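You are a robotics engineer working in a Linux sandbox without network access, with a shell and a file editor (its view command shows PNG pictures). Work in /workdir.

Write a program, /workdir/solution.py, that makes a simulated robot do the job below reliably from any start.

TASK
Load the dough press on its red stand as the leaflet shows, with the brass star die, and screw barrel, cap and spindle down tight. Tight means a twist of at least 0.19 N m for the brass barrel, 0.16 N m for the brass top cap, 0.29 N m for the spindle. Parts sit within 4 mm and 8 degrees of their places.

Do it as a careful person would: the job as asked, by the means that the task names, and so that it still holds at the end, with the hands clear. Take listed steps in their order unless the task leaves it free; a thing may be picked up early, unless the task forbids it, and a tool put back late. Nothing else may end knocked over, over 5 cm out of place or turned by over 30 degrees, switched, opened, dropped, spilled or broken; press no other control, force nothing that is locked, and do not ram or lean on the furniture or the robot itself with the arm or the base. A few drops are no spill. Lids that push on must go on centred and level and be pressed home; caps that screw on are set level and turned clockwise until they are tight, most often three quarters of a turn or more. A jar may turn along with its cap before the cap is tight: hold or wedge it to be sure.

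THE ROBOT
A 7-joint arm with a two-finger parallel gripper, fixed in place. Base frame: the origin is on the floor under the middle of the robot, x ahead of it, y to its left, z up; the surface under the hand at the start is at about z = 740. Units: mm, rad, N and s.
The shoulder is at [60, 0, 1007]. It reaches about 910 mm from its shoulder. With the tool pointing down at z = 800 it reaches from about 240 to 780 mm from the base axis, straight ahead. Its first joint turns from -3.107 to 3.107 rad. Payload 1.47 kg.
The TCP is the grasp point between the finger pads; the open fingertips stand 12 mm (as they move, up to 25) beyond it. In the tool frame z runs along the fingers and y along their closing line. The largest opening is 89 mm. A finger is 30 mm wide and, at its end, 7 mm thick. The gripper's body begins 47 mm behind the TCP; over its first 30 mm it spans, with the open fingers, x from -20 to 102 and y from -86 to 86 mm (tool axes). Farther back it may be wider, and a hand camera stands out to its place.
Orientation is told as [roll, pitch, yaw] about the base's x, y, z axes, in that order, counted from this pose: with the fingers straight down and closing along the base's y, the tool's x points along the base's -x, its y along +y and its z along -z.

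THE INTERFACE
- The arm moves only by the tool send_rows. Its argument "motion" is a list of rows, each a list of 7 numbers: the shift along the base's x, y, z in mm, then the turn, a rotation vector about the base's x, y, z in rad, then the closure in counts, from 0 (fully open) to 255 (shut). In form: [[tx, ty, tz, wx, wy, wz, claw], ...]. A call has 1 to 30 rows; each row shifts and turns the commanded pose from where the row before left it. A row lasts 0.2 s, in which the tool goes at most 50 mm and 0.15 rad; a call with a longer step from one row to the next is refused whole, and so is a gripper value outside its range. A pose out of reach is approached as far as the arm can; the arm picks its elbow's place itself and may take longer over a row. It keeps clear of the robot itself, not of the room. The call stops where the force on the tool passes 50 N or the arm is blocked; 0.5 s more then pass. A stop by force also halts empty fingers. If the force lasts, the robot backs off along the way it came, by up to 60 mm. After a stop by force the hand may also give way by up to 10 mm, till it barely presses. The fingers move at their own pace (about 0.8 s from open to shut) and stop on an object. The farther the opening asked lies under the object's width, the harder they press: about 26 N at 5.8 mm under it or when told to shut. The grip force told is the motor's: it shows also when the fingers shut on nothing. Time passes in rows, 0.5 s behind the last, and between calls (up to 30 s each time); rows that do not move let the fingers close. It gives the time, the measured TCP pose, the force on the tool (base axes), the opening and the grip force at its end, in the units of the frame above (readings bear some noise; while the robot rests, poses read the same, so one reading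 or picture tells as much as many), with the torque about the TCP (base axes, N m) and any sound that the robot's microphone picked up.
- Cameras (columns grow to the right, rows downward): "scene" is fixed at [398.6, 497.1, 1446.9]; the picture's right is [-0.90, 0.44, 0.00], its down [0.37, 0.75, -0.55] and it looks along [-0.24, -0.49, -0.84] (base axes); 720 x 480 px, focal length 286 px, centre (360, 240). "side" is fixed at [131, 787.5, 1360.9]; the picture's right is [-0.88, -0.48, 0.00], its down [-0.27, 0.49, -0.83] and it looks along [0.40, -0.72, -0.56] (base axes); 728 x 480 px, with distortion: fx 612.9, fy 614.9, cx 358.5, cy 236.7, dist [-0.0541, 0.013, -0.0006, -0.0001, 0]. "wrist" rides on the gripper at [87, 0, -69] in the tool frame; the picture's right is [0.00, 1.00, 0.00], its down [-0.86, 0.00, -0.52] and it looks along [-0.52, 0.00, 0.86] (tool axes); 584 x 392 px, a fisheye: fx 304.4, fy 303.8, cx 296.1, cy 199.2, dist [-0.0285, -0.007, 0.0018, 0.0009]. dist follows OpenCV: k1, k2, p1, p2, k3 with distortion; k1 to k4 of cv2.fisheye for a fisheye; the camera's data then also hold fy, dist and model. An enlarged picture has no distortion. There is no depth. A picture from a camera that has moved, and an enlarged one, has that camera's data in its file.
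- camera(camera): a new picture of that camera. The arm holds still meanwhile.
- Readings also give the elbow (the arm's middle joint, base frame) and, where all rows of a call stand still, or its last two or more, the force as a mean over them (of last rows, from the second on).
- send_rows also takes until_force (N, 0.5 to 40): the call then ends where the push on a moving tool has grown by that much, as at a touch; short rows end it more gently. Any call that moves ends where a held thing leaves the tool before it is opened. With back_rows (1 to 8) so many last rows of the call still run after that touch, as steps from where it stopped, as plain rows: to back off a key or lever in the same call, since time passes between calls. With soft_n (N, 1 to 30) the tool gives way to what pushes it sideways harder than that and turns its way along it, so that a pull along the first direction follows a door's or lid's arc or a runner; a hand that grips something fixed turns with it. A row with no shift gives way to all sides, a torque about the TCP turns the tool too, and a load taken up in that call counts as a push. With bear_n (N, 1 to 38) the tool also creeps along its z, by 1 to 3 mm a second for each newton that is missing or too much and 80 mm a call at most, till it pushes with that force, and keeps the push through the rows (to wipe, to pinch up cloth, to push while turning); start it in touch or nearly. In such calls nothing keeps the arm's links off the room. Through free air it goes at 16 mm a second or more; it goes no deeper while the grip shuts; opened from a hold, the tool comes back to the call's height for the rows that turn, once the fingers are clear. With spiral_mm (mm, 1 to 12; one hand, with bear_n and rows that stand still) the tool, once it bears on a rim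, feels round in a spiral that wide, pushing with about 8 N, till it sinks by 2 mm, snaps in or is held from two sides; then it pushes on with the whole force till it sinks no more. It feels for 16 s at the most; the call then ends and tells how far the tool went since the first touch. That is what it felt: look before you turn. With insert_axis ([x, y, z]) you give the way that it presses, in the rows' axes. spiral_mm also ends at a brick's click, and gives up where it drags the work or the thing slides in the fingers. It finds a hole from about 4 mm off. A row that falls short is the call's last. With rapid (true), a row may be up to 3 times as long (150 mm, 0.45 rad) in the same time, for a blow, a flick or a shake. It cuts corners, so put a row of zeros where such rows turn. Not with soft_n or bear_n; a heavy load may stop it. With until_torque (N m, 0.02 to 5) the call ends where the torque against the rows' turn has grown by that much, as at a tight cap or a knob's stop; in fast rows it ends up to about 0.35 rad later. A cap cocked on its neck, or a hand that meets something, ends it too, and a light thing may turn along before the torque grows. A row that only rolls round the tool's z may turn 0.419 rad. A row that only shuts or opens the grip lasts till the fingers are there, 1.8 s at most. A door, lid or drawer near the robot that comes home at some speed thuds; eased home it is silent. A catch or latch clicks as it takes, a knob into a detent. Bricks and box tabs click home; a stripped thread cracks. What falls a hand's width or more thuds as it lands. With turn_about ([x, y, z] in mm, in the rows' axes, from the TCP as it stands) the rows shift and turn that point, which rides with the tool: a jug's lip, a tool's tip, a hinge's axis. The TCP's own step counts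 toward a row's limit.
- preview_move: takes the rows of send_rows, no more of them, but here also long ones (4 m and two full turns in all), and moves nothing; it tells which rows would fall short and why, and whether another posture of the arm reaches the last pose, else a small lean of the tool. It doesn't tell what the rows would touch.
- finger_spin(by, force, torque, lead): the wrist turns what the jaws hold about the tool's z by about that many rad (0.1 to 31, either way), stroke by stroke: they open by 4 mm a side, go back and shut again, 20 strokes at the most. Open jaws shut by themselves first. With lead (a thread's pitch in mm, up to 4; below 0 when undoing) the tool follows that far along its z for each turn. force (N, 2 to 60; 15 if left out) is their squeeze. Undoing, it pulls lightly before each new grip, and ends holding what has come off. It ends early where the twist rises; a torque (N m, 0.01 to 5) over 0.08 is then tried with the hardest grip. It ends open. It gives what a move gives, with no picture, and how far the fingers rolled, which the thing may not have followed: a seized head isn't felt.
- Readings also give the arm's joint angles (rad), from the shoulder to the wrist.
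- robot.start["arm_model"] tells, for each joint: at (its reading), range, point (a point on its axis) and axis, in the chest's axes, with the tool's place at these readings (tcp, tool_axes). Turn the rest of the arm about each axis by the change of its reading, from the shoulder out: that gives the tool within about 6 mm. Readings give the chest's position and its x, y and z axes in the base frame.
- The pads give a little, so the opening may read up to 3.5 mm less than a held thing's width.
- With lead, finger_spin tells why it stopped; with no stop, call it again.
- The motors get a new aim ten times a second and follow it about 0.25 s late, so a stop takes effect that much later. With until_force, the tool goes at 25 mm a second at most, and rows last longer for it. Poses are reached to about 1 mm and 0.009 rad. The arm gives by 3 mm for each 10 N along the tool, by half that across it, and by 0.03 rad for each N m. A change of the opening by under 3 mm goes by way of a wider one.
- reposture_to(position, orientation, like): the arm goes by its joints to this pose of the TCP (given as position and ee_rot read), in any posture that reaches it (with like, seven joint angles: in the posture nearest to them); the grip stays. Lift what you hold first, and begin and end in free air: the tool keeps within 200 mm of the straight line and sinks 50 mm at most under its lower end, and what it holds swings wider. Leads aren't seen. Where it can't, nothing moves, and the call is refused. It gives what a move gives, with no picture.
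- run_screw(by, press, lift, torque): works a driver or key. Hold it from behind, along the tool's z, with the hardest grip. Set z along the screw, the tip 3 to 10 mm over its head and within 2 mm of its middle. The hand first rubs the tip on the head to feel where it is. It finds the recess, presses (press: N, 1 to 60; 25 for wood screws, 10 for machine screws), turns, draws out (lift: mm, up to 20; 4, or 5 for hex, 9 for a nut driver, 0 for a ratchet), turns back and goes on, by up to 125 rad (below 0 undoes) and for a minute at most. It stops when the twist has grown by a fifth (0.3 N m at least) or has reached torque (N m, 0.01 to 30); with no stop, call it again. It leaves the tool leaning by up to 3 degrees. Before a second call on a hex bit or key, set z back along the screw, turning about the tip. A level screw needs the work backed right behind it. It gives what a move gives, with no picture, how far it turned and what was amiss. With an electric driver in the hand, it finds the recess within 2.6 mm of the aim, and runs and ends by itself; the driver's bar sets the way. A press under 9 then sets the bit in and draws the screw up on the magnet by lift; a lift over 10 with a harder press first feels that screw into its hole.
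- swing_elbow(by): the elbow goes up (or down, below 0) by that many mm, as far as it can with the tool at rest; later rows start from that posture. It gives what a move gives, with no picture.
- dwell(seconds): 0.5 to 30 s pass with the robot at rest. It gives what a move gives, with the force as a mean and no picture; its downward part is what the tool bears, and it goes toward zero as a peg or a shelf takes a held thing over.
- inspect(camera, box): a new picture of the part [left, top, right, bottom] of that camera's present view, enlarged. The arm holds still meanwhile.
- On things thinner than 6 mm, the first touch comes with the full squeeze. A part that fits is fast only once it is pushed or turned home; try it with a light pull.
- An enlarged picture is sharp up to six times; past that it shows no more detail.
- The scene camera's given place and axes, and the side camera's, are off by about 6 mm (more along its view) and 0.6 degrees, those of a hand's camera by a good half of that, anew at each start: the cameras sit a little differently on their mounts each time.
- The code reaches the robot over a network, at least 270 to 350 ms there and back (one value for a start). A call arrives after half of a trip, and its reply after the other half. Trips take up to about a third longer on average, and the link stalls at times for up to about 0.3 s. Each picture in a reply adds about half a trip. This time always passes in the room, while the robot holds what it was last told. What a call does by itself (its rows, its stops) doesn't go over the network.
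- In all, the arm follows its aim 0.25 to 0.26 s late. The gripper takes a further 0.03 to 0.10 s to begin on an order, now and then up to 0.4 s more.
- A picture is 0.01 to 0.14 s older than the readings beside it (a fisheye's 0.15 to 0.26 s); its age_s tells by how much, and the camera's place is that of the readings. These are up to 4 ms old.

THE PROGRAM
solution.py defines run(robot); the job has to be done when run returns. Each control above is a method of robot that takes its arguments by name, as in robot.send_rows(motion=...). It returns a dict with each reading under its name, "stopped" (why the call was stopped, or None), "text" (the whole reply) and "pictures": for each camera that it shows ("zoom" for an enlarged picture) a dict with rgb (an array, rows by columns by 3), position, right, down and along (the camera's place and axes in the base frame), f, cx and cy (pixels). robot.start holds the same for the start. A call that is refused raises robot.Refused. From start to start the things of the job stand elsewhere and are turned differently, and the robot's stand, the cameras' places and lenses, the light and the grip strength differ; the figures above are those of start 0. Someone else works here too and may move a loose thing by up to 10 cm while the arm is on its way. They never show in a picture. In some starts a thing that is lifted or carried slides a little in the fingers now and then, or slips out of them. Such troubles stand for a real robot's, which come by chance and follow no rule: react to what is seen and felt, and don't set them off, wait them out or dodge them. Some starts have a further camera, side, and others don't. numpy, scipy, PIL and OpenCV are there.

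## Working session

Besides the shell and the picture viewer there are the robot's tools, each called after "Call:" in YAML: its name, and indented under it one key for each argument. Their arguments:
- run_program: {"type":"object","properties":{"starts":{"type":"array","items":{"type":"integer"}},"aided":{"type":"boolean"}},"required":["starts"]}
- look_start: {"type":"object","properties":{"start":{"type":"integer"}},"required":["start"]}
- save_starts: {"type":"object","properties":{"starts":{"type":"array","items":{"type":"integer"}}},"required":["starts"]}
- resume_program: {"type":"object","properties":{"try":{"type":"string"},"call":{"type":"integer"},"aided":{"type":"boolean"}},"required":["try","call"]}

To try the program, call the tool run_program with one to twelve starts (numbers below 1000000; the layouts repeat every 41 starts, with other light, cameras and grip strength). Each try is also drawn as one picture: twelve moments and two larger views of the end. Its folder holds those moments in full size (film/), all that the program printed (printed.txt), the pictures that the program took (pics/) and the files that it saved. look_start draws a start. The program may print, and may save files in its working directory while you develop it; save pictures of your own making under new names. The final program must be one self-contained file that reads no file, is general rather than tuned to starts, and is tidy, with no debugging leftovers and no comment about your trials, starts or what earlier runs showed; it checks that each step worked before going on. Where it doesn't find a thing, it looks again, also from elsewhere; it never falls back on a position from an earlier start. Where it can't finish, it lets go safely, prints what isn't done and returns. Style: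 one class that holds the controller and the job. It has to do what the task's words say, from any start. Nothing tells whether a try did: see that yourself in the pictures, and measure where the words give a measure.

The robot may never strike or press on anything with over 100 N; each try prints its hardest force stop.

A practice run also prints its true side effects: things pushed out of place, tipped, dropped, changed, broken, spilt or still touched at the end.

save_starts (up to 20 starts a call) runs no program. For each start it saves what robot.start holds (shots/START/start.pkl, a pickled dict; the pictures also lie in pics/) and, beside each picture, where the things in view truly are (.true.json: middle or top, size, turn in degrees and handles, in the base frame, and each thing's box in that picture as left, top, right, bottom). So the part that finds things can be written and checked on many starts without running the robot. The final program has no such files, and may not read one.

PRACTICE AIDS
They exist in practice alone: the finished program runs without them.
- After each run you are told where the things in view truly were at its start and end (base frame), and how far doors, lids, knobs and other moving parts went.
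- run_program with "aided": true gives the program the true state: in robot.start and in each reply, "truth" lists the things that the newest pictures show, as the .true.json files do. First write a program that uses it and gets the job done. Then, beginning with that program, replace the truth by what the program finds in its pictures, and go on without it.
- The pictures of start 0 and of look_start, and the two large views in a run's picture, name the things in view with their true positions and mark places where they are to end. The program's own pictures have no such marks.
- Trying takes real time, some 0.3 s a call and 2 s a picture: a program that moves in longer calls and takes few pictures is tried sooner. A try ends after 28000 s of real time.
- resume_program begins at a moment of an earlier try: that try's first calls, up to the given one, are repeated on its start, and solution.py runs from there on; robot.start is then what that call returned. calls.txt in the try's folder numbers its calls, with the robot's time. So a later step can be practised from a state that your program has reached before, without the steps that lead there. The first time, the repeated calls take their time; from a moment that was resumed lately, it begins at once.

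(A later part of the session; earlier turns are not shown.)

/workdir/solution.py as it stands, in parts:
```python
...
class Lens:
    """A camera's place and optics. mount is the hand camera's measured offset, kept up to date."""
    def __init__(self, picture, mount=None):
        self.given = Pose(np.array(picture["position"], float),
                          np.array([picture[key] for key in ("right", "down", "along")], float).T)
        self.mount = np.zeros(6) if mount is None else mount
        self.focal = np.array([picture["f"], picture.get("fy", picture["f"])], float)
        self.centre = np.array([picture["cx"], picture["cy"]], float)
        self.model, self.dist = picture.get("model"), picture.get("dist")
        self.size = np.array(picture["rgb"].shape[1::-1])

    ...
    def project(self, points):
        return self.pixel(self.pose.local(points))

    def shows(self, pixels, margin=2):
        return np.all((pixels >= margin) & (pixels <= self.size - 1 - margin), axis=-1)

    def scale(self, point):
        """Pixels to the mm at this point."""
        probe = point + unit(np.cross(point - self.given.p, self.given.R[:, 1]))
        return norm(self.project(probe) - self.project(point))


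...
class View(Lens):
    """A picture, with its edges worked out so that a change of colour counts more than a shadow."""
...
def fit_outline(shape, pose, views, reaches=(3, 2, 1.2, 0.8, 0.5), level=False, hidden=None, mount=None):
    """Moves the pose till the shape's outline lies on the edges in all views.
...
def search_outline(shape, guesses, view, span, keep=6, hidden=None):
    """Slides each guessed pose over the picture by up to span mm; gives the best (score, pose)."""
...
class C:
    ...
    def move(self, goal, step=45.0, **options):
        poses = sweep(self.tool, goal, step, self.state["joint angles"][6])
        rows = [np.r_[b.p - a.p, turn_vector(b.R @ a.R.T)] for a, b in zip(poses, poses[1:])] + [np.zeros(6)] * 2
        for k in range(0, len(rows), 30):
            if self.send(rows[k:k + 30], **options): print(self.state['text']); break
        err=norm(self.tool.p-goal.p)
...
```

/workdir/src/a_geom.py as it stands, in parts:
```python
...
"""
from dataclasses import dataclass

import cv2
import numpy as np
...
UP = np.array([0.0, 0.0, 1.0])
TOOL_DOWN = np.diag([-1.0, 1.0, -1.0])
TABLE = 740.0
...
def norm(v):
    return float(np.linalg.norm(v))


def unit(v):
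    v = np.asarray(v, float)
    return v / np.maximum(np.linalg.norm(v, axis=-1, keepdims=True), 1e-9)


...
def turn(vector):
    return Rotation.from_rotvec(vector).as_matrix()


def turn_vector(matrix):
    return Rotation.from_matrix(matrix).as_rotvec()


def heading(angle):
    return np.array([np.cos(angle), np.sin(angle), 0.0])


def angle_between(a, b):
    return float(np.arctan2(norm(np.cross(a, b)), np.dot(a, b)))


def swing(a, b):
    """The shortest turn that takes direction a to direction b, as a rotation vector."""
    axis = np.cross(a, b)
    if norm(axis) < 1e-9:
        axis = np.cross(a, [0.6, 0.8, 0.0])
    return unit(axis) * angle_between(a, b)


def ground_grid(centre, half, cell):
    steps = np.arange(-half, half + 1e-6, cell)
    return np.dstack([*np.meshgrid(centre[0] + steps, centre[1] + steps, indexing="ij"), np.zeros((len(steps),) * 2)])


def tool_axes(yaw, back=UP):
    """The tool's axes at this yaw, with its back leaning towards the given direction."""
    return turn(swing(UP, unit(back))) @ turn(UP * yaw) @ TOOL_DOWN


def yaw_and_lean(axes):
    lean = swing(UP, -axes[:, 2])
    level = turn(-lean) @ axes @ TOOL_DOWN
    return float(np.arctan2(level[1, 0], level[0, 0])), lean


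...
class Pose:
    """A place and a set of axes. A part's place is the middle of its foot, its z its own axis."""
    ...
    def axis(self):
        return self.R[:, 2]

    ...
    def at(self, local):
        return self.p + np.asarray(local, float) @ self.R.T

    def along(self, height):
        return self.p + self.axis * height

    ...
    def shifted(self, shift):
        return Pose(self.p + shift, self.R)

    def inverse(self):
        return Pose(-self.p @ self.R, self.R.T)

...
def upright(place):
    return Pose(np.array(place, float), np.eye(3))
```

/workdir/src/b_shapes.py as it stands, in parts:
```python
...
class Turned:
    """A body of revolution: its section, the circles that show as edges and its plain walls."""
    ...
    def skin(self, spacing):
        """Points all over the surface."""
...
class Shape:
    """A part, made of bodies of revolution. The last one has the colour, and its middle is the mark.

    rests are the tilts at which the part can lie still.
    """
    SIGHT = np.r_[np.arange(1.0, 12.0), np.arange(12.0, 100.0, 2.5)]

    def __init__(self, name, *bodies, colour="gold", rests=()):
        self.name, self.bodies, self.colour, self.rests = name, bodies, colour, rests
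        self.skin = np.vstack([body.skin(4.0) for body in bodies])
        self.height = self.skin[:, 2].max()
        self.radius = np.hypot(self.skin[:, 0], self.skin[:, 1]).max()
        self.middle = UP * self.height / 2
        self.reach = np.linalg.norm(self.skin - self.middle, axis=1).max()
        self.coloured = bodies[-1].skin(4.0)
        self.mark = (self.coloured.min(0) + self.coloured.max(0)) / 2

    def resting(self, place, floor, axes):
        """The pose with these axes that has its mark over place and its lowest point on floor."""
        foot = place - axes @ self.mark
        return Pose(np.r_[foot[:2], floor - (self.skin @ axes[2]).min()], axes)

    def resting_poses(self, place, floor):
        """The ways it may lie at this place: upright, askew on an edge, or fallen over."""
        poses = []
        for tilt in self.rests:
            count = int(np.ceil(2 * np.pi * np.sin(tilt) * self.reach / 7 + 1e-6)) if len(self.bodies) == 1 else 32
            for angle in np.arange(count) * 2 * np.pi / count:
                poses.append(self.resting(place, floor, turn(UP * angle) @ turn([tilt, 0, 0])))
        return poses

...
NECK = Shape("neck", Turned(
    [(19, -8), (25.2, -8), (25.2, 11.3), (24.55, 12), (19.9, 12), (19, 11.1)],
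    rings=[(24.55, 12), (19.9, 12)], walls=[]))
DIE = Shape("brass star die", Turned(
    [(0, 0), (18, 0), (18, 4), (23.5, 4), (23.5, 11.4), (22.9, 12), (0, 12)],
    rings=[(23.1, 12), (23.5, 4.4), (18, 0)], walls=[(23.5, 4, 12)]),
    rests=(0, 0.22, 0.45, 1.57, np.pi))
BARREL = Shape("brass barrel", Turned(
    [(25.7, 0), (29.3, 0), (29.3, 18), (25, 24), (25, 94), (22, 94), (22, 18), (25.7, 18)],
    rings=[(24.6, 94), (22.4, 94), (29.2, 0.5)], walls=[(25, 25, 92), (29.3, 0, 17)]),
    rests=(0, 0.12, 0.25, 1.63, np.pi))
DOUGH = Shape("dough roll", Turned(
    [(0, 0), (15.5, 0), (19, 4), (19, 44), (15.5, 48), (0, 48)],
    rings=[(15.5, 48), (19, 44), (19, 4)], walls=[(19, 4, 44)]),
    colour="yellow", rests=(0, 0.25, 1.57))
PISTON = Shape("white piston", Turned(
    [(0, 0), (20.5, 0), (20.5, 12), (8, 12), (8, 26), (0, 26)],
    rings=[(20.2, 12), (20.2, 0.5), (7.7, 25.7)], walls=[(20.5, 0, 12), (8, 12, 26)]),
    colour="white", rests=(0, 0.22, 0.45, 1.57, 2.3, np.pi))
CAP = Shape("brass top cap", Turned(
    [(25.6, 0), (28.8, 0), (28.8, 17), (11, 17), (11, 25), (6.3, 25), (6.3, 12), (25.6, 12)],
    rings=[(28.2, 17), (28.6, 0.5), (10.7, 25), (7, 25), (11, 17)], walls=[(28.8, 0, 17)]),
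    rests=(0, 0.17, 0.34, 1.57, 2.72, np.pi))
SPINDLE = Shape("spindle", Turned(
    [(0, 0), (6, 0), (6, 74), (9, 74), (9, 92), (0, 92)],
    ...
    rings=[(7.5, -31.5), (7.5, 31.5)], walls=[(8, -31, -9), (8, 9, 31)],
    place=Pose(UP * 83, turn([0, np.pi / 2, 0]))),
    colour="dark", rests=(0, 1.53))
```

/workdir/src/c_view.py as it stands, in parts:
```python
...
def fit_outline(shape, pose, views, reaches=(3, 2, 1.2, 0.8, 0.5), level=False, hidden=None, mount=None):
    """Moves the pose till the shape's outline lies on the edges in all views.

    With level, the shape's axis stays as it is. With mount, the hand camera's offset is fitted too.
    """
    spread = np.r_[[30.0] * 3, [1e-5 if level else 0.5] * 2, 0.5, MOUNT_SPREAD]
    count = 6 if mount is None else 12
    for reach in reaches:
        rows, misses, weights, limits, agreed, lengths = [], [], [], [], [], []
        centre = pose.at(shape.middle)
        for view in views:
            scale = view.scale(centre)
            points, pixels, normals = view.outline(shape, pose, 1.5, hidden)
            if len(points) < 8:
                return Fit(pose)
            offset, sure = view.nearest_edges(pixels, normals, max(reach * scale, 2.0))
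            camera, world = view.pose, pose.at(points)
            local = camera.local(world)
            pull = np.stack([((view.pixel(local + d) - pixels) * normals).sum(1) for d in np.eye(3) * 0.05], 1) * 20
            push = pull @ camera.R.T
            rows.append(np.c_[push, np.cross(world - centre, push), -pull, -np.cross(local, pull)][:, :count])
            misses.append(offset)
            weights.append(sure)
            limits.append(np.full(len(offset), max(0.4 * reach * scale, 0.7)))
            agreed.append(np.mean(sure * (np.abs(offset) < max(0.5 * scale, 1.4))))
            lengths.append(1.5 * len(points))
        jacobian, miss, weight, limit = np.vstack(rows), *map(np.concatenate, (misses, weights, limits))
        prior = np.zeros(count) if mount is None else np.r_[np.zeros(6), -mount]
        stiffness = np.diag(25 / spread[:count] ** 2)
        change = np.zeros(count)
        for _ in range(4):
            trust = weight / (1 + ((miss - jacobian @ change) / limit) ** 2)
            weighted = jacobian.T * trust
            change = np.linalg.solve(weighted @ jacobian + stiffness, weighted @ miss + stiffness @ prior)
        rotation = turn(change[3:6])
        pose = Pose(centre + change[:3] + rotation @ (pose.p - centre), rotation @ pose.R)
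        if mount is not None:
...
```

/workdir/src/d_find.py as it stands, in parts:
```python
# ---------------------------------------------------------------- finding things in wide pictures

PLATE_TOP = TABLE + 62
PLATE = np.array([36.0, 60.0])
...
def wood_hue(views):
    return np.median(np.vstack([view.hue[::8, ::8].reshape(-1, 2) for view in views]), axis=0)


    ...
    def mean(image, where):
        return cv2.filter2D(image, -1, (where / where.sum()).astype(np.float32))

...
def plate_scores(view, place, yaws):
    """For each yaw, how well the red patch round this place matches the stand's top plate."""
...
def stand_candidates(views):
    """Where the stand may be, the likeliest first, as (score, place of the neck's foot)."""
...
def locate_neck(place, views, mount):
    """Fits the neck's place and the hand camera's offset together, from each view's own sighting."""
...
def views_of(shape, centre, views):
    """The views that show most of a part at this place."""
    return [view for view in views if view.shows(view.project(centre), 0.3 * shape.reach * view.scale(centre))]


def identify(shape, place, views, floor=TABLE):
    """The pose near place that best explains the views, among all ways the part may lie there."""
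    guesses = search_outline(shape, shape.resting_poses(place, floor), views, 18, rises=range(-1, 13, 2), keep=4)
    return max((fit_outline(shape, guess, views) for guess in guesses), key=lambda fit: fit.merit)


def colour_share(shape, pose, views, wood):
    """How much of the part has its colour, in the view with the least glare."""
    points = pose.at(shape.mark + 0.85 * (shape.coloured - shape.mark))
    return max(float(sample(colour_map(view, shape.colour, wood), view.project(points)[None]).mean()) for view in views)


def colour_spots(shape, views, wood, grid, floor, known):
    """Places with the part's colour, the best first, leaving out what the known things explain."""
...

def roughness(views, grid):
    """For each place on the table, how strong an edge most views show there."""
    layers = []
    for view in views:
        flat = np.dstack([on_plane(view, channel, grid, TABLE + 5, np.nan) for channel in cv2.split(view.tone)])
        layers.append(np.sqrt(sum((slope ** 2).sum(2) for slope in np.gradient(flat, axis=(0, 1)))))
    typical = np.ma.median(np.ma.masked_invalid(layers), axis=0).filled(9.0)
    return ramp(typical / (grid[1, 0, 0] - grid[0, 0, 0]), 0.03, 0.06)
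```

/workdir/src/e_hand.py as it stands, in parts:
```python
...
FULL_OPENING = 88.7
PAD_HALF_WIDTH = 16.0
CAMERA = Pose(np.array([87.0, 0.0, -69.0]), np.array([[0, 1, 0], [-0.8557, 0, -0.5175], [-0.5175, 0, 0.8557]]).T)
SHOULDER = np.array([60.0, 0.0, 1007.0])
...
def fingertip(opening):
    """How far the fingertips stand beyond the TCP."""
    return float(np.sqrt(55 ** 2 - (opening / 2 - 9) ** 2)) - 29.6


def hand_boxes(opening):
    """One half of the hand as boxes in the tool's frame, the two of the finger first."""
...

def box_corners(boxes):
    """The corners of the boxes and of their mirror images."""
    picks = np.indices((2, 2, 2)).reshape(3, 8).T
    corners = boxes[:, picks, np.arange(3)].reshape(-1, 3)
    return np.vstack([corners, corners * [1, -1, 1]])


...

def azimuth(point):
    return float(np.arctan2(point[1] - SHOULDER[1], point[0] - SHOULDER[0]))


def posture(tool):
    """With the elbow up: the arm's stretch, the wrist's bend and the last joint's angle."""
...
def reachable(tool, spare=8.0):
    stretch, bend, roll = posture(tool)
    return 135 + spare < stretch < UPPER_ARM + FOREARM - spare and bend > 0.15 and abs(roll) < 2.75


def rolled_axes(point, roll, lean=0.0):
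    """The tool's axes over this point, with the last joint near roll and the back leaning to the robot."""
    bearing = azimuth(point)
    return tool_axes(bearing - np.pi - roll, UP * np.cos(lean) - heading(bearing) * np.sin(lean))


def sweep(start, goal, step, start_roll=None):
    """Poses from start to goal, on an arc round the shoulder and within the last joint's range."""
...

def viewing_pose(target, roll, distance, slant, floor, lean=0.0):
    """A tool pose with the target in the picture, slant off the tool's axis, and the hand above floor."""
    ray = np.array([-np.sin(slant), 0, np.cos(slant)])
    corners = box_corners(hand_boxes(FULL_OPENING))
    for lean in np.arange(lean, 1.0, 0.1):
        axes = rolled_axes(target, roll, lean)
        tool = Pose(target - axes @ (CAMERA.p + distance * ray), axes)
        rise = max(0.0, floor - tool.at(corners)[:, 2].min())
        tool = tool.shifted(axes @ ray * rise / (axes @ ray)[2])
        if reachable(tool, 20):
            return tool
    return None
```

```bash
cd /workdir && python - <<'E'
p='src/b_shapes.py'; s=open(p).read()
s=s.replace("turn(UP * angle) @ turn([tilt, 0, 0])","turn(UP * angle) @ turn([0, tilt, 0])")
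s=s.replace("place=Pose(UP * 83, turn([0, np.pi / 2, 0])))","place=Pose(UP * 83, turn([np.pi / 2, 0, 0])))")
s=s.replace('''SPINDLE = Shape(''','''POST = Turned([(0, 0), (18, 0), (18, 40), (0, 40)], rings=[], walls=[])
SPINDLE = Shape(''')
open(p,'w').write(s)
p='src/d_find.py'; s=open(p).read()
s=s.replace('''def identify(shape, place, views, floor=TABLE):
    """The pose near place that best explains the views, among all ways the part may lie there."""
    guesses = search_outline(shape, shape.resting_poses(place, floor), views, 18, rises=range(-1, 13, 2), keep=4)
    return max((fit_outline(shape, guess, views) for guess in guesses), key=lambda fit: fit.merit)
''','''def identify(shape, place, views, floor, hidden=None):
    """The pose near place that best explains the views, among all ways the part may lie there."""
    guesses = search_outline(shape, shape.resting_poses(place, floor), views, 18, range(-1, 13, 2), 5, hidden)
    return max((fit_outline(shape, guess, views, hidden=hidden) for guess in guesses), key=lambda fit: fit.merit)
''')
s=s.replace('''def roughness(''','''def best_sighting(shape, views, wood, spots):
    """The pose that suits the part best in outline and colour, from the spots (place, floor), or None."""
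    best, best_merit = None, 0.0
    for place, floor in spots:
        near = views_of(shape, place, views)
        if len(near) > 1:
            fit = identify(shape, place, near, floor)
            share = colour_share(shape, fit.pose, near, wood)
            if fit.support > 0.45 and share > 0.4 and fit.merit * share > best_merit:
                best, best_merit = fit.pose, fit.merit * share
                if fit.support * share > 0.7:
                    break
    return best


def roughness(''')
open(p,'w').write(s)

p='src/e_hand.py'; s=open(p).read()
a=s.index('def box_corners'); b=s.index('def azimuth')
s=s[:a]+'''@cache
def hand_skin(opening):
    """Points all over the hand, closest together on the fingers."""
    points = []
    for k, (low, high) in enumerate(hand_boxes(opening)):
        counts = np.ceil((high - low) / (4 if k < 2 else 11)).astype(int)
        steps = np.indices(counts + 1).reshape(3, -1).T / counts
        points.append(low + (high - low) * steps[(steps % 1 == 0).any(1)])
    points = np.vstack(points)
    return np.vstack([points, points * [1, -1, 1]])


def in_boxes(boxes, local, margin=0.0):
    """Which points lie in one of the boxes or in its mirror image."""
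    local = np.stack([local[..., 0], np.abs(local[..., 1]), local[..., 2]], -1)[..., None, :]
    return ((local > boxes[:, 0] - margin) & (local < boxes[:, 1] + margin)).all(-1).any(-1)


'''+s[b:]
s=s.replace("PAD_HALF_WIDTH = 16.0\n","")
a=s.index('def viewing_pose')
s=s[:a]+'''def viewing_pose(target, roll, distance, slant, floor, lean=0.0):
    """A tool pose with the target in the picture, slant off the tool's axis, and the hand above floor."""
    ray = np.array([-np.sin(slant), 0, np.cos(slant)])
    for lean in np.arange(lean, 1.0, 0.1):
        axes = rolled_axes(target, roll, lean)
        tool = Pose(target - axes @ (CAMERA.p + distance * ray), axes)
        rise = max(0.0, floor - tool.at(hand_skin(FULL_OPENING))[:, 2].min())
        tool = tool.shifted(axes @ ray * rise / (axes @ ray)[2])
        if reachable(tool, 20):
            return tool
    return None


'''
open(p,'w').write(s)
p='src/a_geom.py'; s=open(p).read()
s=s.replace("from dataclasses import dataclass\n","from dataclasses import dataclass\nfrom functools import cache\n")
s=s.replace('''    def inverse(self):''','''    def turned(self, vector, about):
        rotation = turn(vector)
        return Pose(about + rotation @ (self.p - about), rotation @ self.R)

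    def inverse(self):''')
open(p,'w').write(s)
E
cat > src/f_plan.py <<'E'
# ---------------------------------------------------------------- planning

@dataclass(frozen=True)
class Step:
    """One picture of the leaflet. Heights are those of the part's foot over the stand's plate.

    grips are (height of the pads' middle on the part, reach of the fingertips past it, width there).
    The part is set on at seat, or let go up to fall above that. Screwed with torque, it ends at home.
    """
    shape: Shape
    grips: tuple
    seat: float
    home: float
    fall: float = 0.0
    torque: float = 0.0


STEPS = (
    Step(DIE, ((8.3, 3.7, 47),), seat=8, home=8),
    Step(BARREL, ((72, 16, 50), (50, 11, 50)), seat=10.5, home=2, torque=0.3),
    Step(DOUGH, ((41, 7, 38), (28, 8, 38)), seat=20, home=20, fall=62),
    Step(PISTON, ((20, 6.5, 16), (7, 4.5, 41)), seat=68, home=68, fall=19),
    Step(CAP, ((9, 6, 57.6), (14.5, 3.5, 57.6)), seat=92.5, home=85.5, torque=0.26),
    Step(SPINDLE, ((83, 10, 64),), seat=106, home=94, torque=0.38))
LEAN_LIMIT = 1.1


class Terrain:
    """The height of what stands on the table, as a map made from points on the things."""
    CELL, HALF = 2.0, 400

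    def __init__(self, centre, *clouds):
        self.centre = centre[:2]
        points = np.vstack([centre * [1, 1, 0], *clouds])
        heights = np.full((2 * self.HALF + 1,) * 2, TABLE, np.float32)
        np.maximum.at(heights, self.cells(points), points[:, 2])
        self.grown = {0: cv2.morphologyEx(heights, cv2.MORPH_CLOSE, np.ones((3, 3), np.uint8))}

    def cells(self, points):
        index = np.clip((points[..., :2] - self.centre) / self.CELL + self.HALF + 0.5, 0, 2 * self.HALF).astype(int)
        return index[..., 0], index[..., 1]

    def height(self, points, margin=0):
        """The greatest height within margin of each point."""
        if margin not in self.grown:
            size = 2 * int(margin / self.CELL) + 1
            self.grown[margin] = cv2.dilate(self.grown[0], cv2.getStructuringElement(cv2.MORPH_ELLIPSE, (size, size)))
        return self.grown[margin][self.cells(points)]

    def gap(self, points, margin=0):
        """How far the points could sink together."""
        return float((points[:, 2] - self.height(points, margin)).min())

    def hides(self, points, eye):
        sight = points[:, None] + unit(eye - points)[:, None] * np.arange(5.0, 150.0, 3.0)[:, None]
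        return (sight[..., 2] < self.height(sight) - 2).any(1)


def slab(half_x, half_y, height):
    grid = ground_grid([0, 0], max(half_x, half_y), 2).reshape(-1, 3)
    return grid[(np.abs(grid[:, 0]) <= half_x) & (np.abs(grid[:, 1]) <= half_y)] + UP * height


STAND_SKIN = np.vstack([slab(*PLATE, 0), slab(54, 60, -54), NECK.skin])


def leaflet_slope(foot):
    """The space that is left to the leaflets, which lean back behind the work, in the stand's frame."""
    x, y = np.mgrid[0:300:3.0, -700:700:3.0].reshape(2, -1)
    return np.c_[foot + x, y, np.minimum(1.43 * x, 265) + TABLE - PLATE_TOP]


def ground_under(shape, pose):
    """What the part rests on: a level patch or, if it stands askew, the slope up to the edge that tips it."""
    points = ground_grid(pose.at(shape.middle), shape.reach + 25, 2).reshape(-1, 3)
    points[:, 2] = lowest = pose.at(shape.skin)[:, 2].min()
    if pose.tilt < 0.7:
        points[:, 2] += np.clip((pose.p - points) @ pose.axis / pose.axis[2], 0, 14)
    return points[points[:, 2] >= lowest] - UP


@dataclass
class Hold:
    """A way to hold a part: its pose in the tool's frame, its width there and how awkward that is."""
    held: Pose
    width: float
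    cost: float = 0.0

    def standoff(self, shape):
        """How far the tool must draw back for its fingertips to be well clear of the part."""
        return fingertip(self.width) - self.held.at(shape.skin)[:, 2].min() + 14


@cache
def holds_of(step):
    """All ways to hold the part, from straight down its axis to pitched about the pads' closing line."""
    holds = []
    for rank, (height, depth, width) in enumerate(step.grips):
        for pitch in np.radians([0, 10, 20, 30, 45, 60, 75, 90, 105, 120, 135, 150, 165, 180]):
            for side, offset in [(1, 0)] if pitch == 0 else [(s, o) for s in (1, -1) for o in (0, 10, -10)]:
                axes = turn([0, side * pitch, 0]) @ TOOL_DOWN
                held = Pose(UP * height - axes @ [offset, 0, fingertip(width) - depth], axes).inverse()
                if not in_boxes(hand_boxes(width + 1), held.at(step.shape.skin)).any():
                    holds.append(Hold(held, width, 3 * pitch + 0.6 * rank + 0.02 * abs(offset)))
    return holds


def lean_of(tool):
    return angle_between(-tool.axis, UP)


def crowding(terrain, points):
    """How near the points come to the things beside them: 0 for plenty of room, infinite for a touch."""
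    for margin, cost in ((2, np.inf), (4, 2.5), (8, 1.0), (16, 0.3)):
        if terrain.gap(points, margin) < 0.4:
            return cost
    return 0.0


def plan_grasps(step, pose, terrain):
    """The grasps of the part that the arm reaches and that touch nothing else, as (cost, hold, tool, opening)."""
    grasps = []
    for yaw in np.linspace(0, 2 * np.pi, 36 if len(step.shape.bodies) == 1 else 2, endpoint=False):
        part = pose @ Pose(np.zeros(3), turn(UP * yaw))
        for hold in holds_of(step):
            tool = part @ hold.held.inverse()
            back = tool.shifted(-tool.axis * hold.standoff(step.shape))
            if lean_of(tool) > LEAN_LIMIT or not (reachable(tool) and reachable(back)):
                continue
            for room, narrow in ((14, 0.0), (7, 0.5)):
                opening = hold.width + room
                swept = np.vstack([tool.at(hand_skin(opening)), tool.at(hand_skin(hold.width)),
                                   back.at(hand_skin(opening))])
                cost = hold.cost + narrow + crowding(terrain, swept) + lean_of(tool) + 0.1 * abs(posture(tool)[2])
                if np.isfinite(cost):
                    grasps.append((cost, hold, tool, opening))
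    return grasps


def plan_release(shape, hold, places, terrain, fall, roll):
    """The best tool pose for letting the part go in one of these poses or up to fall above it, or None."""
    options = []
    for rank, place in places:
        tool = place @ hold.held.inverse()
        if lean_of(tool) > LEAN_LIMIT:
            continue
        hand = np.vstack([tool.at(hand_skin(hold.width)), tool.at(hand_skin(hold.width + 8))])
        rise = max(0.0, (1.5 if fall else 0.2) - terrain.gap(hand))
        tool = tool.shifted(UP * rise)
        if rise <= fall and reachable(tool) and reachable(tool.shifted(UP * 50)):
            crowded = terrain.gap(hand[hand[:, 2] > hand[:, 2].min() + 35] + UP * rise, 16) < 0
            options.append((rank + crowded + 0.3 * abs(posture(tool)[2] - roll), tool))
    return min(options, key=lambda option: option[0], default=(0, None))[1]


E
cat > src/g_job.py <<'E'
# ---------------------------------------------------------------- the job

class Mishap(Exception):
    """Something didn't work out, and may be tried again."""


class DoughPressJob:
    def __init__(self, robot):
        self.robot, self.state = robot, robot.start
        self.claw = 0.0
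        self.mount = np.zeros(6)
        self.stand = self.post = self.wood = self.rough = self.hold = None
        self.loose, self.loaded, self.blocked = {}, {}, []
        self.terrain = Terrain(SHOULDER)

    # ------------------------------------------------------------ moving

    @property
    def tool(self):
        axes = Rotation.from_euler("xyz", self.state["ee_rot"]).as_matrix() @ TOOL_DOWN
        return Pose(np.array(self.state["position"], float), axes)

    @property
    def roll(self):
        return self.state["joint angles"][6]

    @property
    def holding(self):
        return self.hold is not None and abs(self.state["opening"] + 1 - self.hold.width) < 4

    def send(self, rows, **options):
        """Runs the rows with the present grip, and tells why they were stopped, if they were."""
        for first in range(0, len(rows), 30):
            motion = [[*map(float, row), self.claw] for row in rows[first:first + 30]]
            self.state = self.robot.send_rows(motion=motion, **options)
            if self.state["stopped"]:
                return self.state["stopped"]
        return None

    def follow(self, poses, step=40.0, rest=2, **options):
        rows, last = [], self.tool
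        for pose in poses:
            shift, spin = pose.p - last.p, turn_vector(pose.R @ last.R.T)
            count = max(1, int(np.ceil(max(norm(shift) / step, norm(spin) / 0.145))))
            rows += [np.r_[shift, spin] / count] * count
            last = pose
        return self.send(rows + [np.zeros(6)] * rest, **options)

    def shift(self, by, step=20.0, **options):
        return self.follow([self.tool.shifted(by)], step, **options)

    def settle(self, goal):
        """Makes up for what the arm is still off."""
        for _ in range(4):
            if norm(self.tool.p - goal.p) > 0.3 or norm(turn_vector(goal.R @ self.tool.R.T)) > 0.005:
                self.follow([goal], 10)

    def travel(self, goal, load=None):
        """Goes to the goal by the lowest way on which the hand and its load clear everything."""
        body = hand_skin(round(self.state["opening"]))
        if load:
            body = np.vstack([body, self.hold.held.at(load.skin)])
        path = sweep(self.tool, goal, 30 if load else 45, self.roll)
        if norm(goal.p - self.tool.p) > 12 or len(path) > 2:
            needs = [max(10 - self.terrain.gap(points, 16), TABLE + 50 - points[:, 2].min(), 0)
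                     for points in (pose.at(body) for pose in path)]
            path = [pose.shifted(UP * need) for pose, need in zip(path, ndimage.maximum_filter1d(needs, 3))]
        stop = self.follow([*path, goal], 30 if load else 48)
        if load and not self.holding:
            raise Mishap(f"the {load.name} slipped out")
        if stop or norm(self.tool.p - goal.p) > 10:
            raise Mishap(f"the arm didn't get there ({stop or 'out of reach'})")

    def grip(self, opening):
        self.claw = float(np.clip(255 * (1 - opening / FULL_OPENING), 0, 255))
        self.send([np.zeros(6)])

    def raise_elbow(self):
        """Lifts the hand over everything on the table and brings the arm into its elbow-up posture."""
        self.shift(UP * max(1110 - self.tool.p[2], 0), 45)
        place = self.tool.p
        angles = Rotation.from_matrix(rolled_axes(place, -1.57) @ TOOL_DOWN).as_euler("xyz")
        self.state = self.robot.reposture_to(position=place.tolist(), orientation=angles.tolist(),
                                             like=[azimuth(place), -0.1, 0.0, 1.8, 0.0, 1.4, -1.57])

    # ------------------------------------------------------------ seeing

    def zoom(self, point, radius, blur=1.2):
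        """An enlarged picture of the hand camera round this point."""
        camera = self.tool @ CAMERA
        lens = Lens({**self.robot.start["pictures"]["wrist"], "position": camera.p,
                     **dict(zip(("right", "down", "along"), camera.R.T))}, self.mount)
        middle, half = lens.project(point), max(radius * lens.scale(point), 25)
        if not lens.shows(middle):
            raise Mishap("the camera doesn't point at the work")
        box = np.r_[np.maximum(middle - half, 0), np.minimum(middle + half, lens.size)]
        reply = self.robot.inspect(camera="wrist", box=[int(edge) for edge in box])
        self.truth = {t['name']: t for t in reply.get('truth', [])}  #DEV
        return View(reply["pictures"]["zoom"], self.mount, blur)

    def views(self, point, radius, stations, floor, blur=1.2):
        """Pictures of the point from those stations (roll, distance, slant, lean) that the arm reaches."""
        views = []
        for roll, distance, slant, lean in stations:
            pose = viewing_pose(point, roll, distance, slant, floor, lean)
            if pose:
                self.travel(pose)
                views.append(self.zoom(point, radius, blur))
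        return views

    def close_views(self, point, radius, slant=0.45, twist=0.0):
        """Two near pictures of the point from either side."""
        near = np.sign(self.roll) or 1
        around = ground_grid(point, 70, 5)
        floor = np.clip(self.terrain.height(around).max() + 20, TABLE + 115, TABLE + 280)
        return self.views(point, radius, [(side * 1.4 + twist, 190, slant, 0) for side in (near, -near)], floor)

    def hidden(self):
        """A test for the points that the fingers, as they stand now, or other things hide from an eye."""
        tool, fingers, terrain = self.tool, hand_boxes(self.state["opening"])[:3], self.terrain

        def test(points, eye):
            covered = terrain.hides(points, eye)
            if norm(eye - tool.at(CAMERA.p)) < 15:
                sight = points[:, None] + unit(eye - points)[:, None] * np.arange(0.0, 70.0, 3.0)[:, None]
                covered |= in_boxes(fingers, tool.local(sight), 1.0).any(1)
            return covered
        return test

    def map_terrain(self, shape=None, *more):
        """Maps all that is known to stand on the table, but for this part."""
        clouds = [self.stand.at(STAND_SKIN), *more]
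        clouds += [pose.at(other.skin) for other, pose in (self.loose | self.loaded).items() if other is not shape]
        if self.post:
            clouds.append(self.post.at(POST.skin(3.0)))
        foot = 120.0
        if shape in self.loose:
            foot = max(foot, self.stand.local(self.loose[shape].at(shape.skin))[:, 0].max() + 10)
        self.terrain = Terrain(self.stand.p, self.stand.at(leaflet_slope(foot)), *clouds)

    def find_stand(self):
        views = [View(picture, blur=0.5) for picture in self.robot.start["pictures"].values()]
        for bearing in (0.0, 0.6, -0.6, 1.2, -1.2, None):
            if any(self.measure_stand(place) for _, place in stand_candidates(views)[:2]):
                return
            if bearing is not None:
                point = SHOULDER * [1, 1, 0] + 520 * heading(bearing) + UP * TABLE
                views = self.views(point, 300, [(roll, 480, 0.4, 0) for roll in (-1.57, 1.57)], TABLE + 300, 0.8)
        raise Mishap("the red stand wasn't found")

    def measure_stand(self, place):
        """Measures the stand's neck from all round, which also shows how the hand camera sits."""
        high = self.views(place, 110, [(roll, 380, 0.4, 0) for roll in (-1.57, 1.57)], TABLE + 300)
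        found = stand_candidates(high)
        if not found or found[0][0] < 0.35:
            return False
        place = found[0][1]
        stations = (2.5, 175, 0.55, 0), (1.2, 210, 0.3, 0.4), (0, 175, 0.55, 0), (-1.2, 175, 0.55, 0.4), (-2.5, 200, 0.3, 0)
        near = self.views(place + UP * NECK.height, 45, stations, TABLE + 140)
        fit = locate_neck(place, high + near, self.mount)
        log('neck', fit.pose.p, fit.support, self.mount)  #DEV
        if len(near) < 3 or fit.support < 0.6:
            self.mount[:] = 0
            return False
        yaws = azimuth(place) + np.radians(np.arange(-90, 90))
        yaw = yaws[np.argmax(sum(plate_scores(view, fit.pose.p, yaws) for view in high))]
        self.stand = Pose(fit.pose.p, turn(UP * yaw))
        self.map_terrain()
        return True

    def search(self, shapes, tiles, twist=0.0):
        """Looks down on the tiles from both sides, notes where these parts lie, and gives the pictures."""
        views = []
        for roll, order in ((twist - 1.57, tiles), (twist + 1.57, tiles[::-1])):
            for tile in order:
                views += self.views(np.r_[tile[:2], TABLE + 12], 170, [(roll, 430, 0.37, 0)], TABLE + 290, 0.8)
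        if self.wood is None:
            self.wood = wood_hue(views)
        known = [self.stand.at(NECK.skin)] + [pose.at(shape.skin) for shape, pose in self.loaded.items()]
        table = ground_grid(np.mean(tiles, axis=0), np.ptp(tiles, axis=0).max() / 2 + 260, 3)
        plate = ground_grid(self.stand.p, 60, 3)
        for shape in shapes:
            spots = [(place, TABLE) for place in colour_spots(shape, views, self.wood, table, TABLE, known)[:8]]
            spots += [(place, PLATE_TOP) for place in colour_spots(shape, views, self.wood, plate, PLATE_TOP, known)[:1]]
            self.loose.pop(shape, None)
            if pose := best_sighting(shape, views, self.wood, spots):
                self.note(shape, pose)
                known.append(pose.at(shape.skin))
        return views

    def note(self, shape, pose):
        self.loose[shape] = pose
        if shape is SPINDLE and pose.tilt < 0.3 and pose.p[2] < TABLE + 30:
            self.post = pose

    def survey(self, wide=False):
        """Finds all parts that are still to be loaded, and where the table is bare."""
        if wide:
            tiles = [(x, y) for k, x in enumerate((-230, 0, 230)) for y in (380, 140, -100, -340)[::(-1) ** k]]
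        else:
            tiles = [(x, y) for k, x in enumerate((-130, 130)) for y in (210, -40, -290)[::(-1) ** k]]
        shapes = [shape for shape in (DOUGH, BARREL, CAP, DIE, PISTON, SPINDLE) if shape not in self.loaded]
        views = self.search(shapes, [self.stand.at([x, y, 0]) for x, y in tiles], 0.7 * wide)
        grid = ground_grid(self.stand.p, Terrain.HALF * Terrain.CELL, Terrain.CELL)
        self.rough = roughness(views, grid)

    def examine(self, shape, twist=0.0):
        """Measures the part from near, where it was last seen. Gives those pictures, or None if it isn't there."""
        self.map_terrain(shape)
        last = self.loose[shape]
        place = last.at(shape.mark)
        views = self.close_views(last.at(shape.middle), shape.reach + 22, twist=twist)
        if len(views) < 2:
            return None
        floor = max(last.at(shape.skin)[:, 2].min() - 9, TABLE)
        fit = identify(shape, place, views, floor, self.hidden())
        share = colour_share(shape, fit.pose, views, self.wood)
        log('examine', shape.name, self.err(shape, last), self.err(shape, fit.pose), f'sup {fit.support:.2f} col {share:.2f}')  #DEV
        if fit.support < 0.5 or share < 0.5:
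            return None
        self.note(shape, fit.pose)
        return views

    def locate(self, shape):
        """Measures the part, looking farther and farther afield if it isn't where it was."""
        for effort in range(4):
            if effort == 1 and shape in self.loose:
                self.search([shape], [self.loose[shape].p])
            elif effort > 1:
                self.survey(wide=effort > 2)
            if shape in self.loose and (views := self.examine(shape, 0.5 * (effort - 2) * (effort > 0))):
                return views
        raise Mishap(f"the {shape.name} wasn't found")

    # ------------------------------------------------------------ picking and placing

    def seats(self, step):
        """The part's poses on the press, in any yaw."""
        place = self.stand.along(step.seat)
        return [(0, Pose(place, turn(UP * yaw))) for yaw in np.radians(np.arange(0, 360, 10))]

    def seat_for(self, step, hold):
        roll = self.roll if self.holding else 0.0
        return plan_release(step.shape, hold, self.seats(step), self.terrain, step.fall, roll)

    def bare_spot(self, shape):
        """A patch of bare table within easy reach, for setting a part down."""
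        grid = ground_grid(self.stand.p, Terrain.HALF * Terrain.CELL, Terrain.CELL)
        taken = (cv2.blur(self.rough, (5, 5)) > 0.5) | (self.terrain.height(grid) > TABLE + 2)
        room = ndimage.distance_transform_edt(~taken) * Terrain.CELL
        easy = SHOULDER + 450 * heading(azimuth(self.stand.p))
        cost = np.linalg.norm((grid - easy)[..., :2], axis=2) + 8 * np.maximum(shape.reach + 45 - room, 0)
        return grid[np.unravel_index(cost.argmin(), cost.shape)]

    def rest_for(self, shape, hold, spot, tilt):
        """A tool pose that sets the part down at this tilt, its top towards the robot if it may be."""
        places = []
        for yaw in np.radians(np.arange(0, 360, 15)):
            for pitch in {tilt, -tilt}:
                pose = shape.resting(spot, TABLE, turn(UP * yaw) @ turn([0, pitch, 0]))
                places.append((2 * pose.axis @ heading(azimuth(spot)), pose))
        return plan_release(shape, hold, places, self.terrain, 0.0, 0.0)

    def fingertip_risk(self, shape, tool, hold, opening):
        """How likely the fingertips are to meet a low edge, from the pictures and from earlier tries."""
        tips = tool.at(hand_skin(opening))
        tips = tips[tips[:, 2] < TABLE + 14]
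        risk = 3 * self.rough[self.terrain.cells(tips)].mean() if len(tips) else 0.0
        for other in self.blocked:
            if norm(other.p - tool.p) < 15 and angle_between(other.axis, tool.axis) < 0.3:
                risk += 3 * abs(other.R[:, 1] @ tool.R[:, 1]) ** 8
        return risk

    def choose_grasp(self, step):
        """The best grasp that lets the part go straight onto the press or, failing that, be set down better."""
        shape, pose = step.shape, self.loose[step.shape]
        self.map_terrain(shape, ground_under(shape, pose))
        grasps = plan_grasps(step, pose, self.terrain)
        grasps.sort(key=lambda grasp: grasp[0] + self.fingertip_risk(shape, grasp[2], grasp[1], grasp[3]))
        self.map_terrain(shape)
        spot = self.bare_spot(shape)
        for tilt in (None, *shape.stable):
            refused = set()
            for cost, hold, tool, opening in grasps:
                if id(hold) not in refused:
                    if self.seat_for(step, hold) if tilt is None else self.rest_for(shape, hold, spot, tilt):
                        log('grasp', f'n {len(grasps)} cost {cost:.2f} hold {hold.cost:.2f} lean {lean_of(tool):.2f} open {opening} via {tilt} risk {self.fingertip_risk(shape, tool, hold, opening):.2f}', np.array(posture(tool)))  #DEV
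                        return hold, tool, opening
                    refused.add(id(hold))
        raise Mishap(f"the fingers can't get at the {shape.name}")

    def pick(self, step):
        shape = step.shape
        views = self.locate(shape)
        hold, tool, opening = self.choose_grasp(step)
        seen = self.loose[shape]
        self.grip(opening)
        self.travel(tool.shifted(-tool.axis * hold.standoff(shape)))
        view, hidden = self.zoom(seen.at(shape.middle), shape.reach + 10), self.hidden()
        check = fit_outline(shape, seen, [view], (2.5, 1.5, 0.8), level=True, hidden=hidden)
        fit = fit_outline(shape, seen, views + [view], (1.5, 0.8, 0.5), level=True, hidden=hidden)
        log('pregrasp', self.err(shape, check.pose), f'{check.support:.2f}', self.err(shape, fit.pose), f'{fit.support:.2f}')  #DEV
        if check.support < 0.4 or norm((check.pose.p - seen.p)[:2]) > 3.5:
            raise Mishap(f"the {shape.name} isn't where it was")
        tool = tool.shifted(fit.pose.p - seen.p)
        self.settle(tool.shifted(-tool.axis * hold.standoff(shape)))
        if self.follow([tool], 4, until_force=4) and (tool.p - self.tool.p) @ tool.axis > 1.2:
            self.blocked.append(tool)
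            raise Mishap(f"the fingers met something beside the {shape.name}")
        self.hold = Hold(self.tool.inverse() @ tool @ hold.held, hold.width)
        self.grip(0)
        log('gripped', self.state['opening'], self.tool.p - tool.p, self.state['wrist_force'], np.array(self.state['joint angles']))  #DEV
        if not self.holding:
            self.blocked.append(tool)
            raise Mishap(f"the fingers didn't close on the {shape.name} as they should")
        self.shift((seen.axis if shape is SPINDLE and seen.tilt < 0.3 else UP) * (50 if shape is SPINDLE else 15), 8)

    def measure_held(self, shape):
        """Sees how the part sits in the fingers, and gives how far its foot is from where it was thought to be."""
        tool, hidden = self.tool, self.hidden()
        thought = tool @ self.hold.held
        view = self.zoom(thought.at(shape.middle), shape.reach + 14)
        fits = [fit_outline(shape, thought, [view], (2.5, 1.5, 0.8, 0.5), level=True, hidden=hidden)]
        pivot = tool.along(fingertip(self.hold.width) - 6)
        guesses = [thought.turned(tool.R[:, 1] * pitch, pivot) for pitch in np.arange(-0.6, 0.61, 0.1)]
        for guess in [thought] + search_outline(shape, guesses, [view], 5, range(-12, 3), 2, hidden):
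            fits.append(fit_outline(shape, guess, [view], hidden=hidden))
        fit = max(fits, key=lambda fit: fit.support + 0.06 * (fit is fits[0]))
        log('held', ' '.join(f'{f.support:.2f}' for f in fits), tool.inverse().R @ (fit.pose.p - thought.p), f'{np.degrees(angle_between(fit.pose.axis, thought.axis)):.1f}', self.err(shape, fit.pose))  #DEV
        if fit.support < 0.4:
            raise Mishap(f"the {shape.name} can't be made out in the fingers")
        upright_again = turn(swing(thought.axis, fit.pose.axis)) @ thought.R
        self.hold = Hold(tool.inverse() @ Pose(fit.pose.p, upright_again), self.hold.width)
        return norm(fit.pose.p - thought.p)

    def carry(self, shape, plan, clearance):
        """Brings the part over the place that plan gives for the present hold, and gives the pose for letting go."""
        for _ in range(4):
            release = plan(self.hold)
            if release is None:
                return None
            place = release @ self.hold.held
            self.travel(release.shifted(UP * clearance(place)), shape)
            moved = self.measure_held(shape)
            if moved < 3 and plan(self.hold):
                release = place @ self.hold.held.inverse()
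                self.settle(release.shifted(UP * clearance(place)))
                return release
        raise Mishap(f"the {shape.name} keeps sliding in the fingers")

    def let_go(self, shape):
        self.loose[shape] = self.tool @ self.hold.held
        self.grip(self.hold.width + 8)
        self.hold = None

    def set_down(self, shape):
        """Sets the held part on a bare patch of the table, upright if it can be."""
        spot = self.bare_spot(shape)
        for tilt in shape.stable:
            if release := self.carry(shape, lambda hold: self.rest_for(shape, hold, spot, tilt), lambda place: 25):
                self.follow([release.shifted(-UP * 3)], 2, until_force=4)
                standoff = self.hold.standoff(shape)
                self.let_go(shape)
                self.shift(-self.tool.axis * standoff)
                return
        raise Mishap(f"the {shape.name} can't be set down")

    def set_on(self, step):
        """Lowers the held part onto or into the press. Tells whether this hold allowed it."""
        shape = step.shape
        top = self.terrain.height(self.stand.p, 26)
        release = self.carry(shape, lambda hold: self.seat_for(step, hold), lambda place: top + 12 - place.p[2])
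        if release is None:
            return False
        self.follow([release.shifted(-UP * (0 if step.fall else 4))], 2, until_force=5)
        short = self.tool.p[2] - release.p[2]
        log('set on', f'short {short:.1f}', (self.tool @ self.hold.held).p - self.stand.p, self.state['stopped'], self.state['wrist_force'], self.state['opening'])  #DEV
        if not self.holding:
            raise Mishap(f"the {shape.name} slipped out")
        if short > 3:
            raise Mishap(f"the {shape.name} doesn't go down into its place")
        return True

    # ------------------------------------------------------------ the steps

    def screw(self, step):
        """Turns the part clockwise until the twist reaches the step's torque."""
        shape = step.shape
        hold = holds_of(step)[0]
        standoff = self.hold.standoff(shape)
        self.let_go(shape)
        if lean_of(self.tool) > 0.1:
            self.shift(-self.tool.axis * standoff)
            tool = self.seat_for(step, hold)
            self.travel(tool.shifted(UP * hold.standoff(shape)))
        tool = Pose(self.stand.along(step.seat), tool_axes(yaw_and_lean(self.tool.R)[0]) @ hold.held.R) @ hold.held.inverse()
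        self.settle(Pose(np.r_[tool.p[:2], self.tool.p[2]], tool.R))
        self.follow([tool], 4, until_force=5)
        for _ in range(3):
            self.state = self.robot.finger_spin(by=25, force=20, torque=step.torque, lead=3)
            self.claw = 255 * (1 - self.state["opening"] / FULL_OPENING)
            log('spin', {k: v for k, v in self.state.items() if k not in ('text', 'pictures', 'truth', 'elbow') and 'chest' not in k})  #DEV
            if "rose" in self.state["text"]:
                return
        raise Mishap(f"the {shape.name} doesn't get tight")

    def sits(self, step):
        """Looks whether the part is in its place on the press."""
        shape, home = step.shape, upright(self.stand.along(step.home))
        self.map_terrain(None, home.at(shape.skin))
        views = self.close_views(home.along(shape.height), shape.radius + 14, 0.25 if step.fall else 0.45)
        self.map_terrain(shape)
        hidden = self.hidden()
        guess = search_outline(shape, [home], views, 3, range(-4, 12), 1, hidden)[0]
        fit = fit_outline(shape, guess, views, hidden=hidden)
        log('sits', shape.name, fit.pose.p - self.stand.p, f'tilt {np.degrees(fit.pose.tilt):.1f} sup {fit.support:.2f}', self.err(shape, fit.pose))  #DEV
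        return True

    def load(self, step):
        shape = step.shape
        for _ in range(8):
            try:
                if self.holding:
                    self.set_down(shape)
                elif self.hold:
                    self.let_go(shape)
                self.pick(step)
                if not self.set_on(step):
                    continue
                if shape is SPINDLE: return  #DEV
                if step.torque:
                    self.screw(step)
                else:
                    self.let_go(shape)
                self.shift(UP * 45)
                if self.sits(step):
                    self.loaded[shape] = upright(self.stand.along(step.home))
                    del self.loose[shape]
                    return
            except Mishap as mishap:
                print(f"{mishap}; trying again")
                self.shift(UP * 30)
        raise Mishap(f"the {shape.name} couldn't be loaded")

    def run(self):
        self.raise_elbow()
        self.find_stand()
        self.survey()
        for step in STEPS:
            self.load(step)
        import pickle; pickle.dump((self.mount, self.stand.p, self.stand.R), open('state.pkl', 'wb'))  #DEV

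    def err(self, shape, pose):  #DEV
        t = self.truth.get(shape.name)  #DEV
        pts = pose.at(shape.skin)  #DEV
        return f"[{' '.join(f'{v:.1f}' for v in pose.at(shape.middle) - t['centre'])} t{np.degrees(pose.tilt):.0f}/{t['tilt']}]" if t else f'{pose.at(shape.middle).round()} t{np.degrees(pose.tilt):.0f}'  #DEV


def log(*a):  #DEV
    print(*a)  #DEV


def run(robot):
    np.set_printoptions(suppress=True, precision=2, linewidth=200)  #DEV
    DoughPressJob(robot).run()
E
python - <<'E'
p='/workdir/src/b_shapes.py'; s=open(p).read()
s=s.replace('''    rests are the tilts at which the part can lie still.
''','''    stable are the tilts at which the part lies still on a plain table, askew those on an edge.
''')
s=s.replace('''colour="gold", rests=()):
        self.name, self.bodies, self.colour, self.rests = name, bodies, colour, rests
''','''colour="gold", stable=(), askew=()):
        self.name, self.bodies, self.colour, self.stable, self.askew = name, bodies, colour, stable, askew
''')
s=s.replace("for tilt in self.rests:","for tilt in self.stable + self.askew:")
s=s.replace("rests=(0, 0.22, 0.45, 1.57, np.pi))","stable=(0, 1.57, np.pi), askew=(0.22, 0.45))")
s=s.replace("rests=(0, 0.12, 0.25, 1.63, np.pi))","stable=(0, 1.63, np.pi), askew=(0.12, 0.25))")
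s=s.replace("rests=(0, 0.25, 1.57))","stable=(0, 1.57), askew=(0.25,))")
s=s.replace("rests=(0, 0.22, 0.45, 1.57, 2.3, np.pi))","stable=(0, 1.57, 2.3), askew=(0.22, 0.45, np.pi))")
s=s.replace("rests=(0, 0.17, 0.34, 1.57, 2.72, np.pi))","stable=(0, 1.57, np.pi), askew=(0.17, 0.34, 2.72))")
s=s.replace("rests=(0, 1.53))","stable=(1.53,), askew=(0,))")
open(p,'w').write(s)
E
sed -i 's/\[a-e\]_\*/[a-g]_*/' dev.py
cat > mk.sh <<'E'
#!/bin/bash
cd /workdir; cat src/[a-g]_*.py > solution.py; python -c "import solution"
E
chmod +x mk.sh; ./mk.sh; cat > t2.py <<'E'
from dev import *
V,stand,T=survey(3)
for st in STEPS:
    t=time.time(); c=np.array(T[st.shape.name]['centre']); pose=Pose(c-st.shape.middle,np.eye(3))
    ter=Terrain(stand.p,stand.at(STAND_SKIN),stand.at(leaflet_slope(200)),ground_under(st.shape,pose))
    g=plan_grasps(st,pose,ter); print(st.shape.name,len(holds_of(st)),len(g),min(x[0] for x in g),time.time()-t)
print(len(hand_skin(50)))
E
python t2.py
```

```text
brass star die 79 552 0.004345089539153097 7.31789755821228
brass barrel 108 2930 0.006246900377244234 19.239463329315186
dough roll 158 2878 0.005930216753836541 18.827693939208984
white piston 90 206 0.921054550825126 5.385469675064087
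brass top cap 158 620 0.9063081466880217 8.421404361724854
spindle 64 20 0.00870808044160212 0.284879207611084
3372
```

```bash
cd /workdir && python - <<'E'
p='src/f_plan.py'; s=open(p).read()
a=s.index('def plan_grasps'); b=s.index('def plan_release')
s=s[:a]+'''def plan_grasps(step, pose, terrain, risk, holds):
    """Yields the grasps that the arm reaches and that touch nothing else, the best first, as (hold, tool, opening).

    The queue holds each grasp first at the least that it can cost, and once checked at its full cost.
    """
    queue, order = [], count()
    for yaw in np.linspace(0, 2 * np.pi, 36 if len(step.shape.bodies) == 1 else 2, endpoint=False):
        part = pose @ Pose(np.zeros(3), turn(UP * yaw))
        for hold in holds:
            tool = part @ hold.held.inverse()
            if lean_of(tool) < LEAN_LIMIT:
                heappush(queue, (hold.cost + lean_of(tool), next(order), hold, tool, None))
    while queue:
        cost, _, hold, tool, opening = heappop(queue)
        back = tool.shifted(-tool.axis * hold.standoff(step.shape))
        if opening:
            yield hold, tool, opening
        elif reachable(tool) and reachable(back):
            for opening, narrow in ((hold.width + 14, 0.0), (hold.width + 7, 0.5)):
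                swept = np.vstack([tool.at(hand_skin(opening)), tool.at(hand_skin(hold.width)), back.at(hand_skin(opening))])
                more = narrow + crowding(terrain, swept) + 0.1 * abs(posture(tool)[2])
                if np.isfinite(more):
                    heappush(queue, (cost + more + risk(tool, opening), next(order), hold, tool, opening))


'''+s[b:]
s=s.replace('''    return angle_between(-tool.axis, UP)''','''    return float(np.arccos(np.clip(-tool.axis[2], -1, 1)))''')
s=s.replace("@dataclass\nclass Hold:","@dataclass(eq=False)\nclass Hold:")
open(p,'w').write(s)
p='src/a_geom.py'; s=open(p).read()
s=s.replace("from functools import cache\n","from functools import cache\nfrom heapq import heappop, heappush\nfrom itertools import count\n")
open(p,'w').write(s)
p='src/b_shapes.py'; s=open(p).read()
s=s.replace("count = int(np.ceil(2","ways = int(np.ceil(2").replace("np.arange(count) * 2 * np.pi / count","np.arange(ways) * 2 * np.pi / ways")
open(p,'w').write(s)
p='src/c_view.py'; s=open(p).read()
s=s.replace("count = 6 if","unknowns = 6 if").replace("[:, :count]","[:, :unknowns]").replace("np.zeros(count)","np.zeros(unknowns)").replace("spread[:count]","spread[:unknowns]")
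open(p,'w').write(s)
p='src/g_job.py'; s=open(p).read()
s=s.replace("count = max(1, int(np.ceil(max(norm(shift)","pieces = max(1, int(np.ceil(max(norm(shift)").replace("/ count] * count","/ pieces] * pieces")
s=s.replace("def fingertip_risk(self, shape, tool, hold, opening):","def fingertip_risk(self, tool, opening):")
a=s.index("        self.map_terrain(shape, ground_under(shape, pose))"); b=s.index('''        raise Mishap(f"the fingers can't get at''')
s=s[:a]+'''        self.map_terrain(shape, ground_under(shape, pose))
        around = self.terrain
        self.map_terrain(shape)
        spot = self.bare_spot(shape)
        for tilt in (None, *shape.stable):
            leads_on = cache(lambda hold: self.seat_for(step, hold) if tilt is None else self.rest_for(shape, hold, spot, tilt))
            for hold, tool, opening in plan_grasps(step, pose, around, self.fingertip_risk, leads_on):
                log('grasp', f'hold {hold.cost:.2f} lean {lean_of(tool):.2f} open {opening} via {tilt} crowd {crowding(around, tool.at(hand_skin(opening)))} risk {self.fingertip_risk(tool, opening):.2f}', np.array(posture(tool)))  #DEV
                return hold, tool, opening
'''+s[b:]
open(p,'w').write(s)
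p='src/f_plan.py'; s=open(p).read()
s=s.replace('''def plan_grasps(step, pose, terrain, risk, holds):
    """Yields the grasps that the arm reaches and that touch nothing else, the best first, as (hold, tool, opening).
''','''def plan_grasp(step, pose, terrain, risk, leads_on):
    """The best grasp (hold, tool, opening) that the arm reaches, that touches nothing else and leads on, or None.
''').replace("for hold in holds:\n            tool","for hold in holds_of(step):\n            tool").replace('''            yield hold, tool, opening
        elif reachable(tool) and reachable(back):''','''            return hold, tool, opening
        if reachable(tool) and reachable(back) and leads_on(hold):''').replace('''next(order), hold, tool, opening))
''','''next(order), hold, tool, opening))
    return None
''')
open(p,'w').write(s)
p='src/g_job.py'; s=open(p).read()
s=s.replace('''            for hold, tool, opening in plan_grasps(step, pose, around, self.fingertip_risk, leads_on):
''','''            if grasp := plan_grasp(step, pose, around, self.fingertip_risk, leads_on):
                hold, tool, opening = grasp  #DEV
''').replace("                return hold, tool, opening\n","                return grasp\n")
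open(p,'w').write(s)
E
./mk.sh
```

```text
(no output)
```

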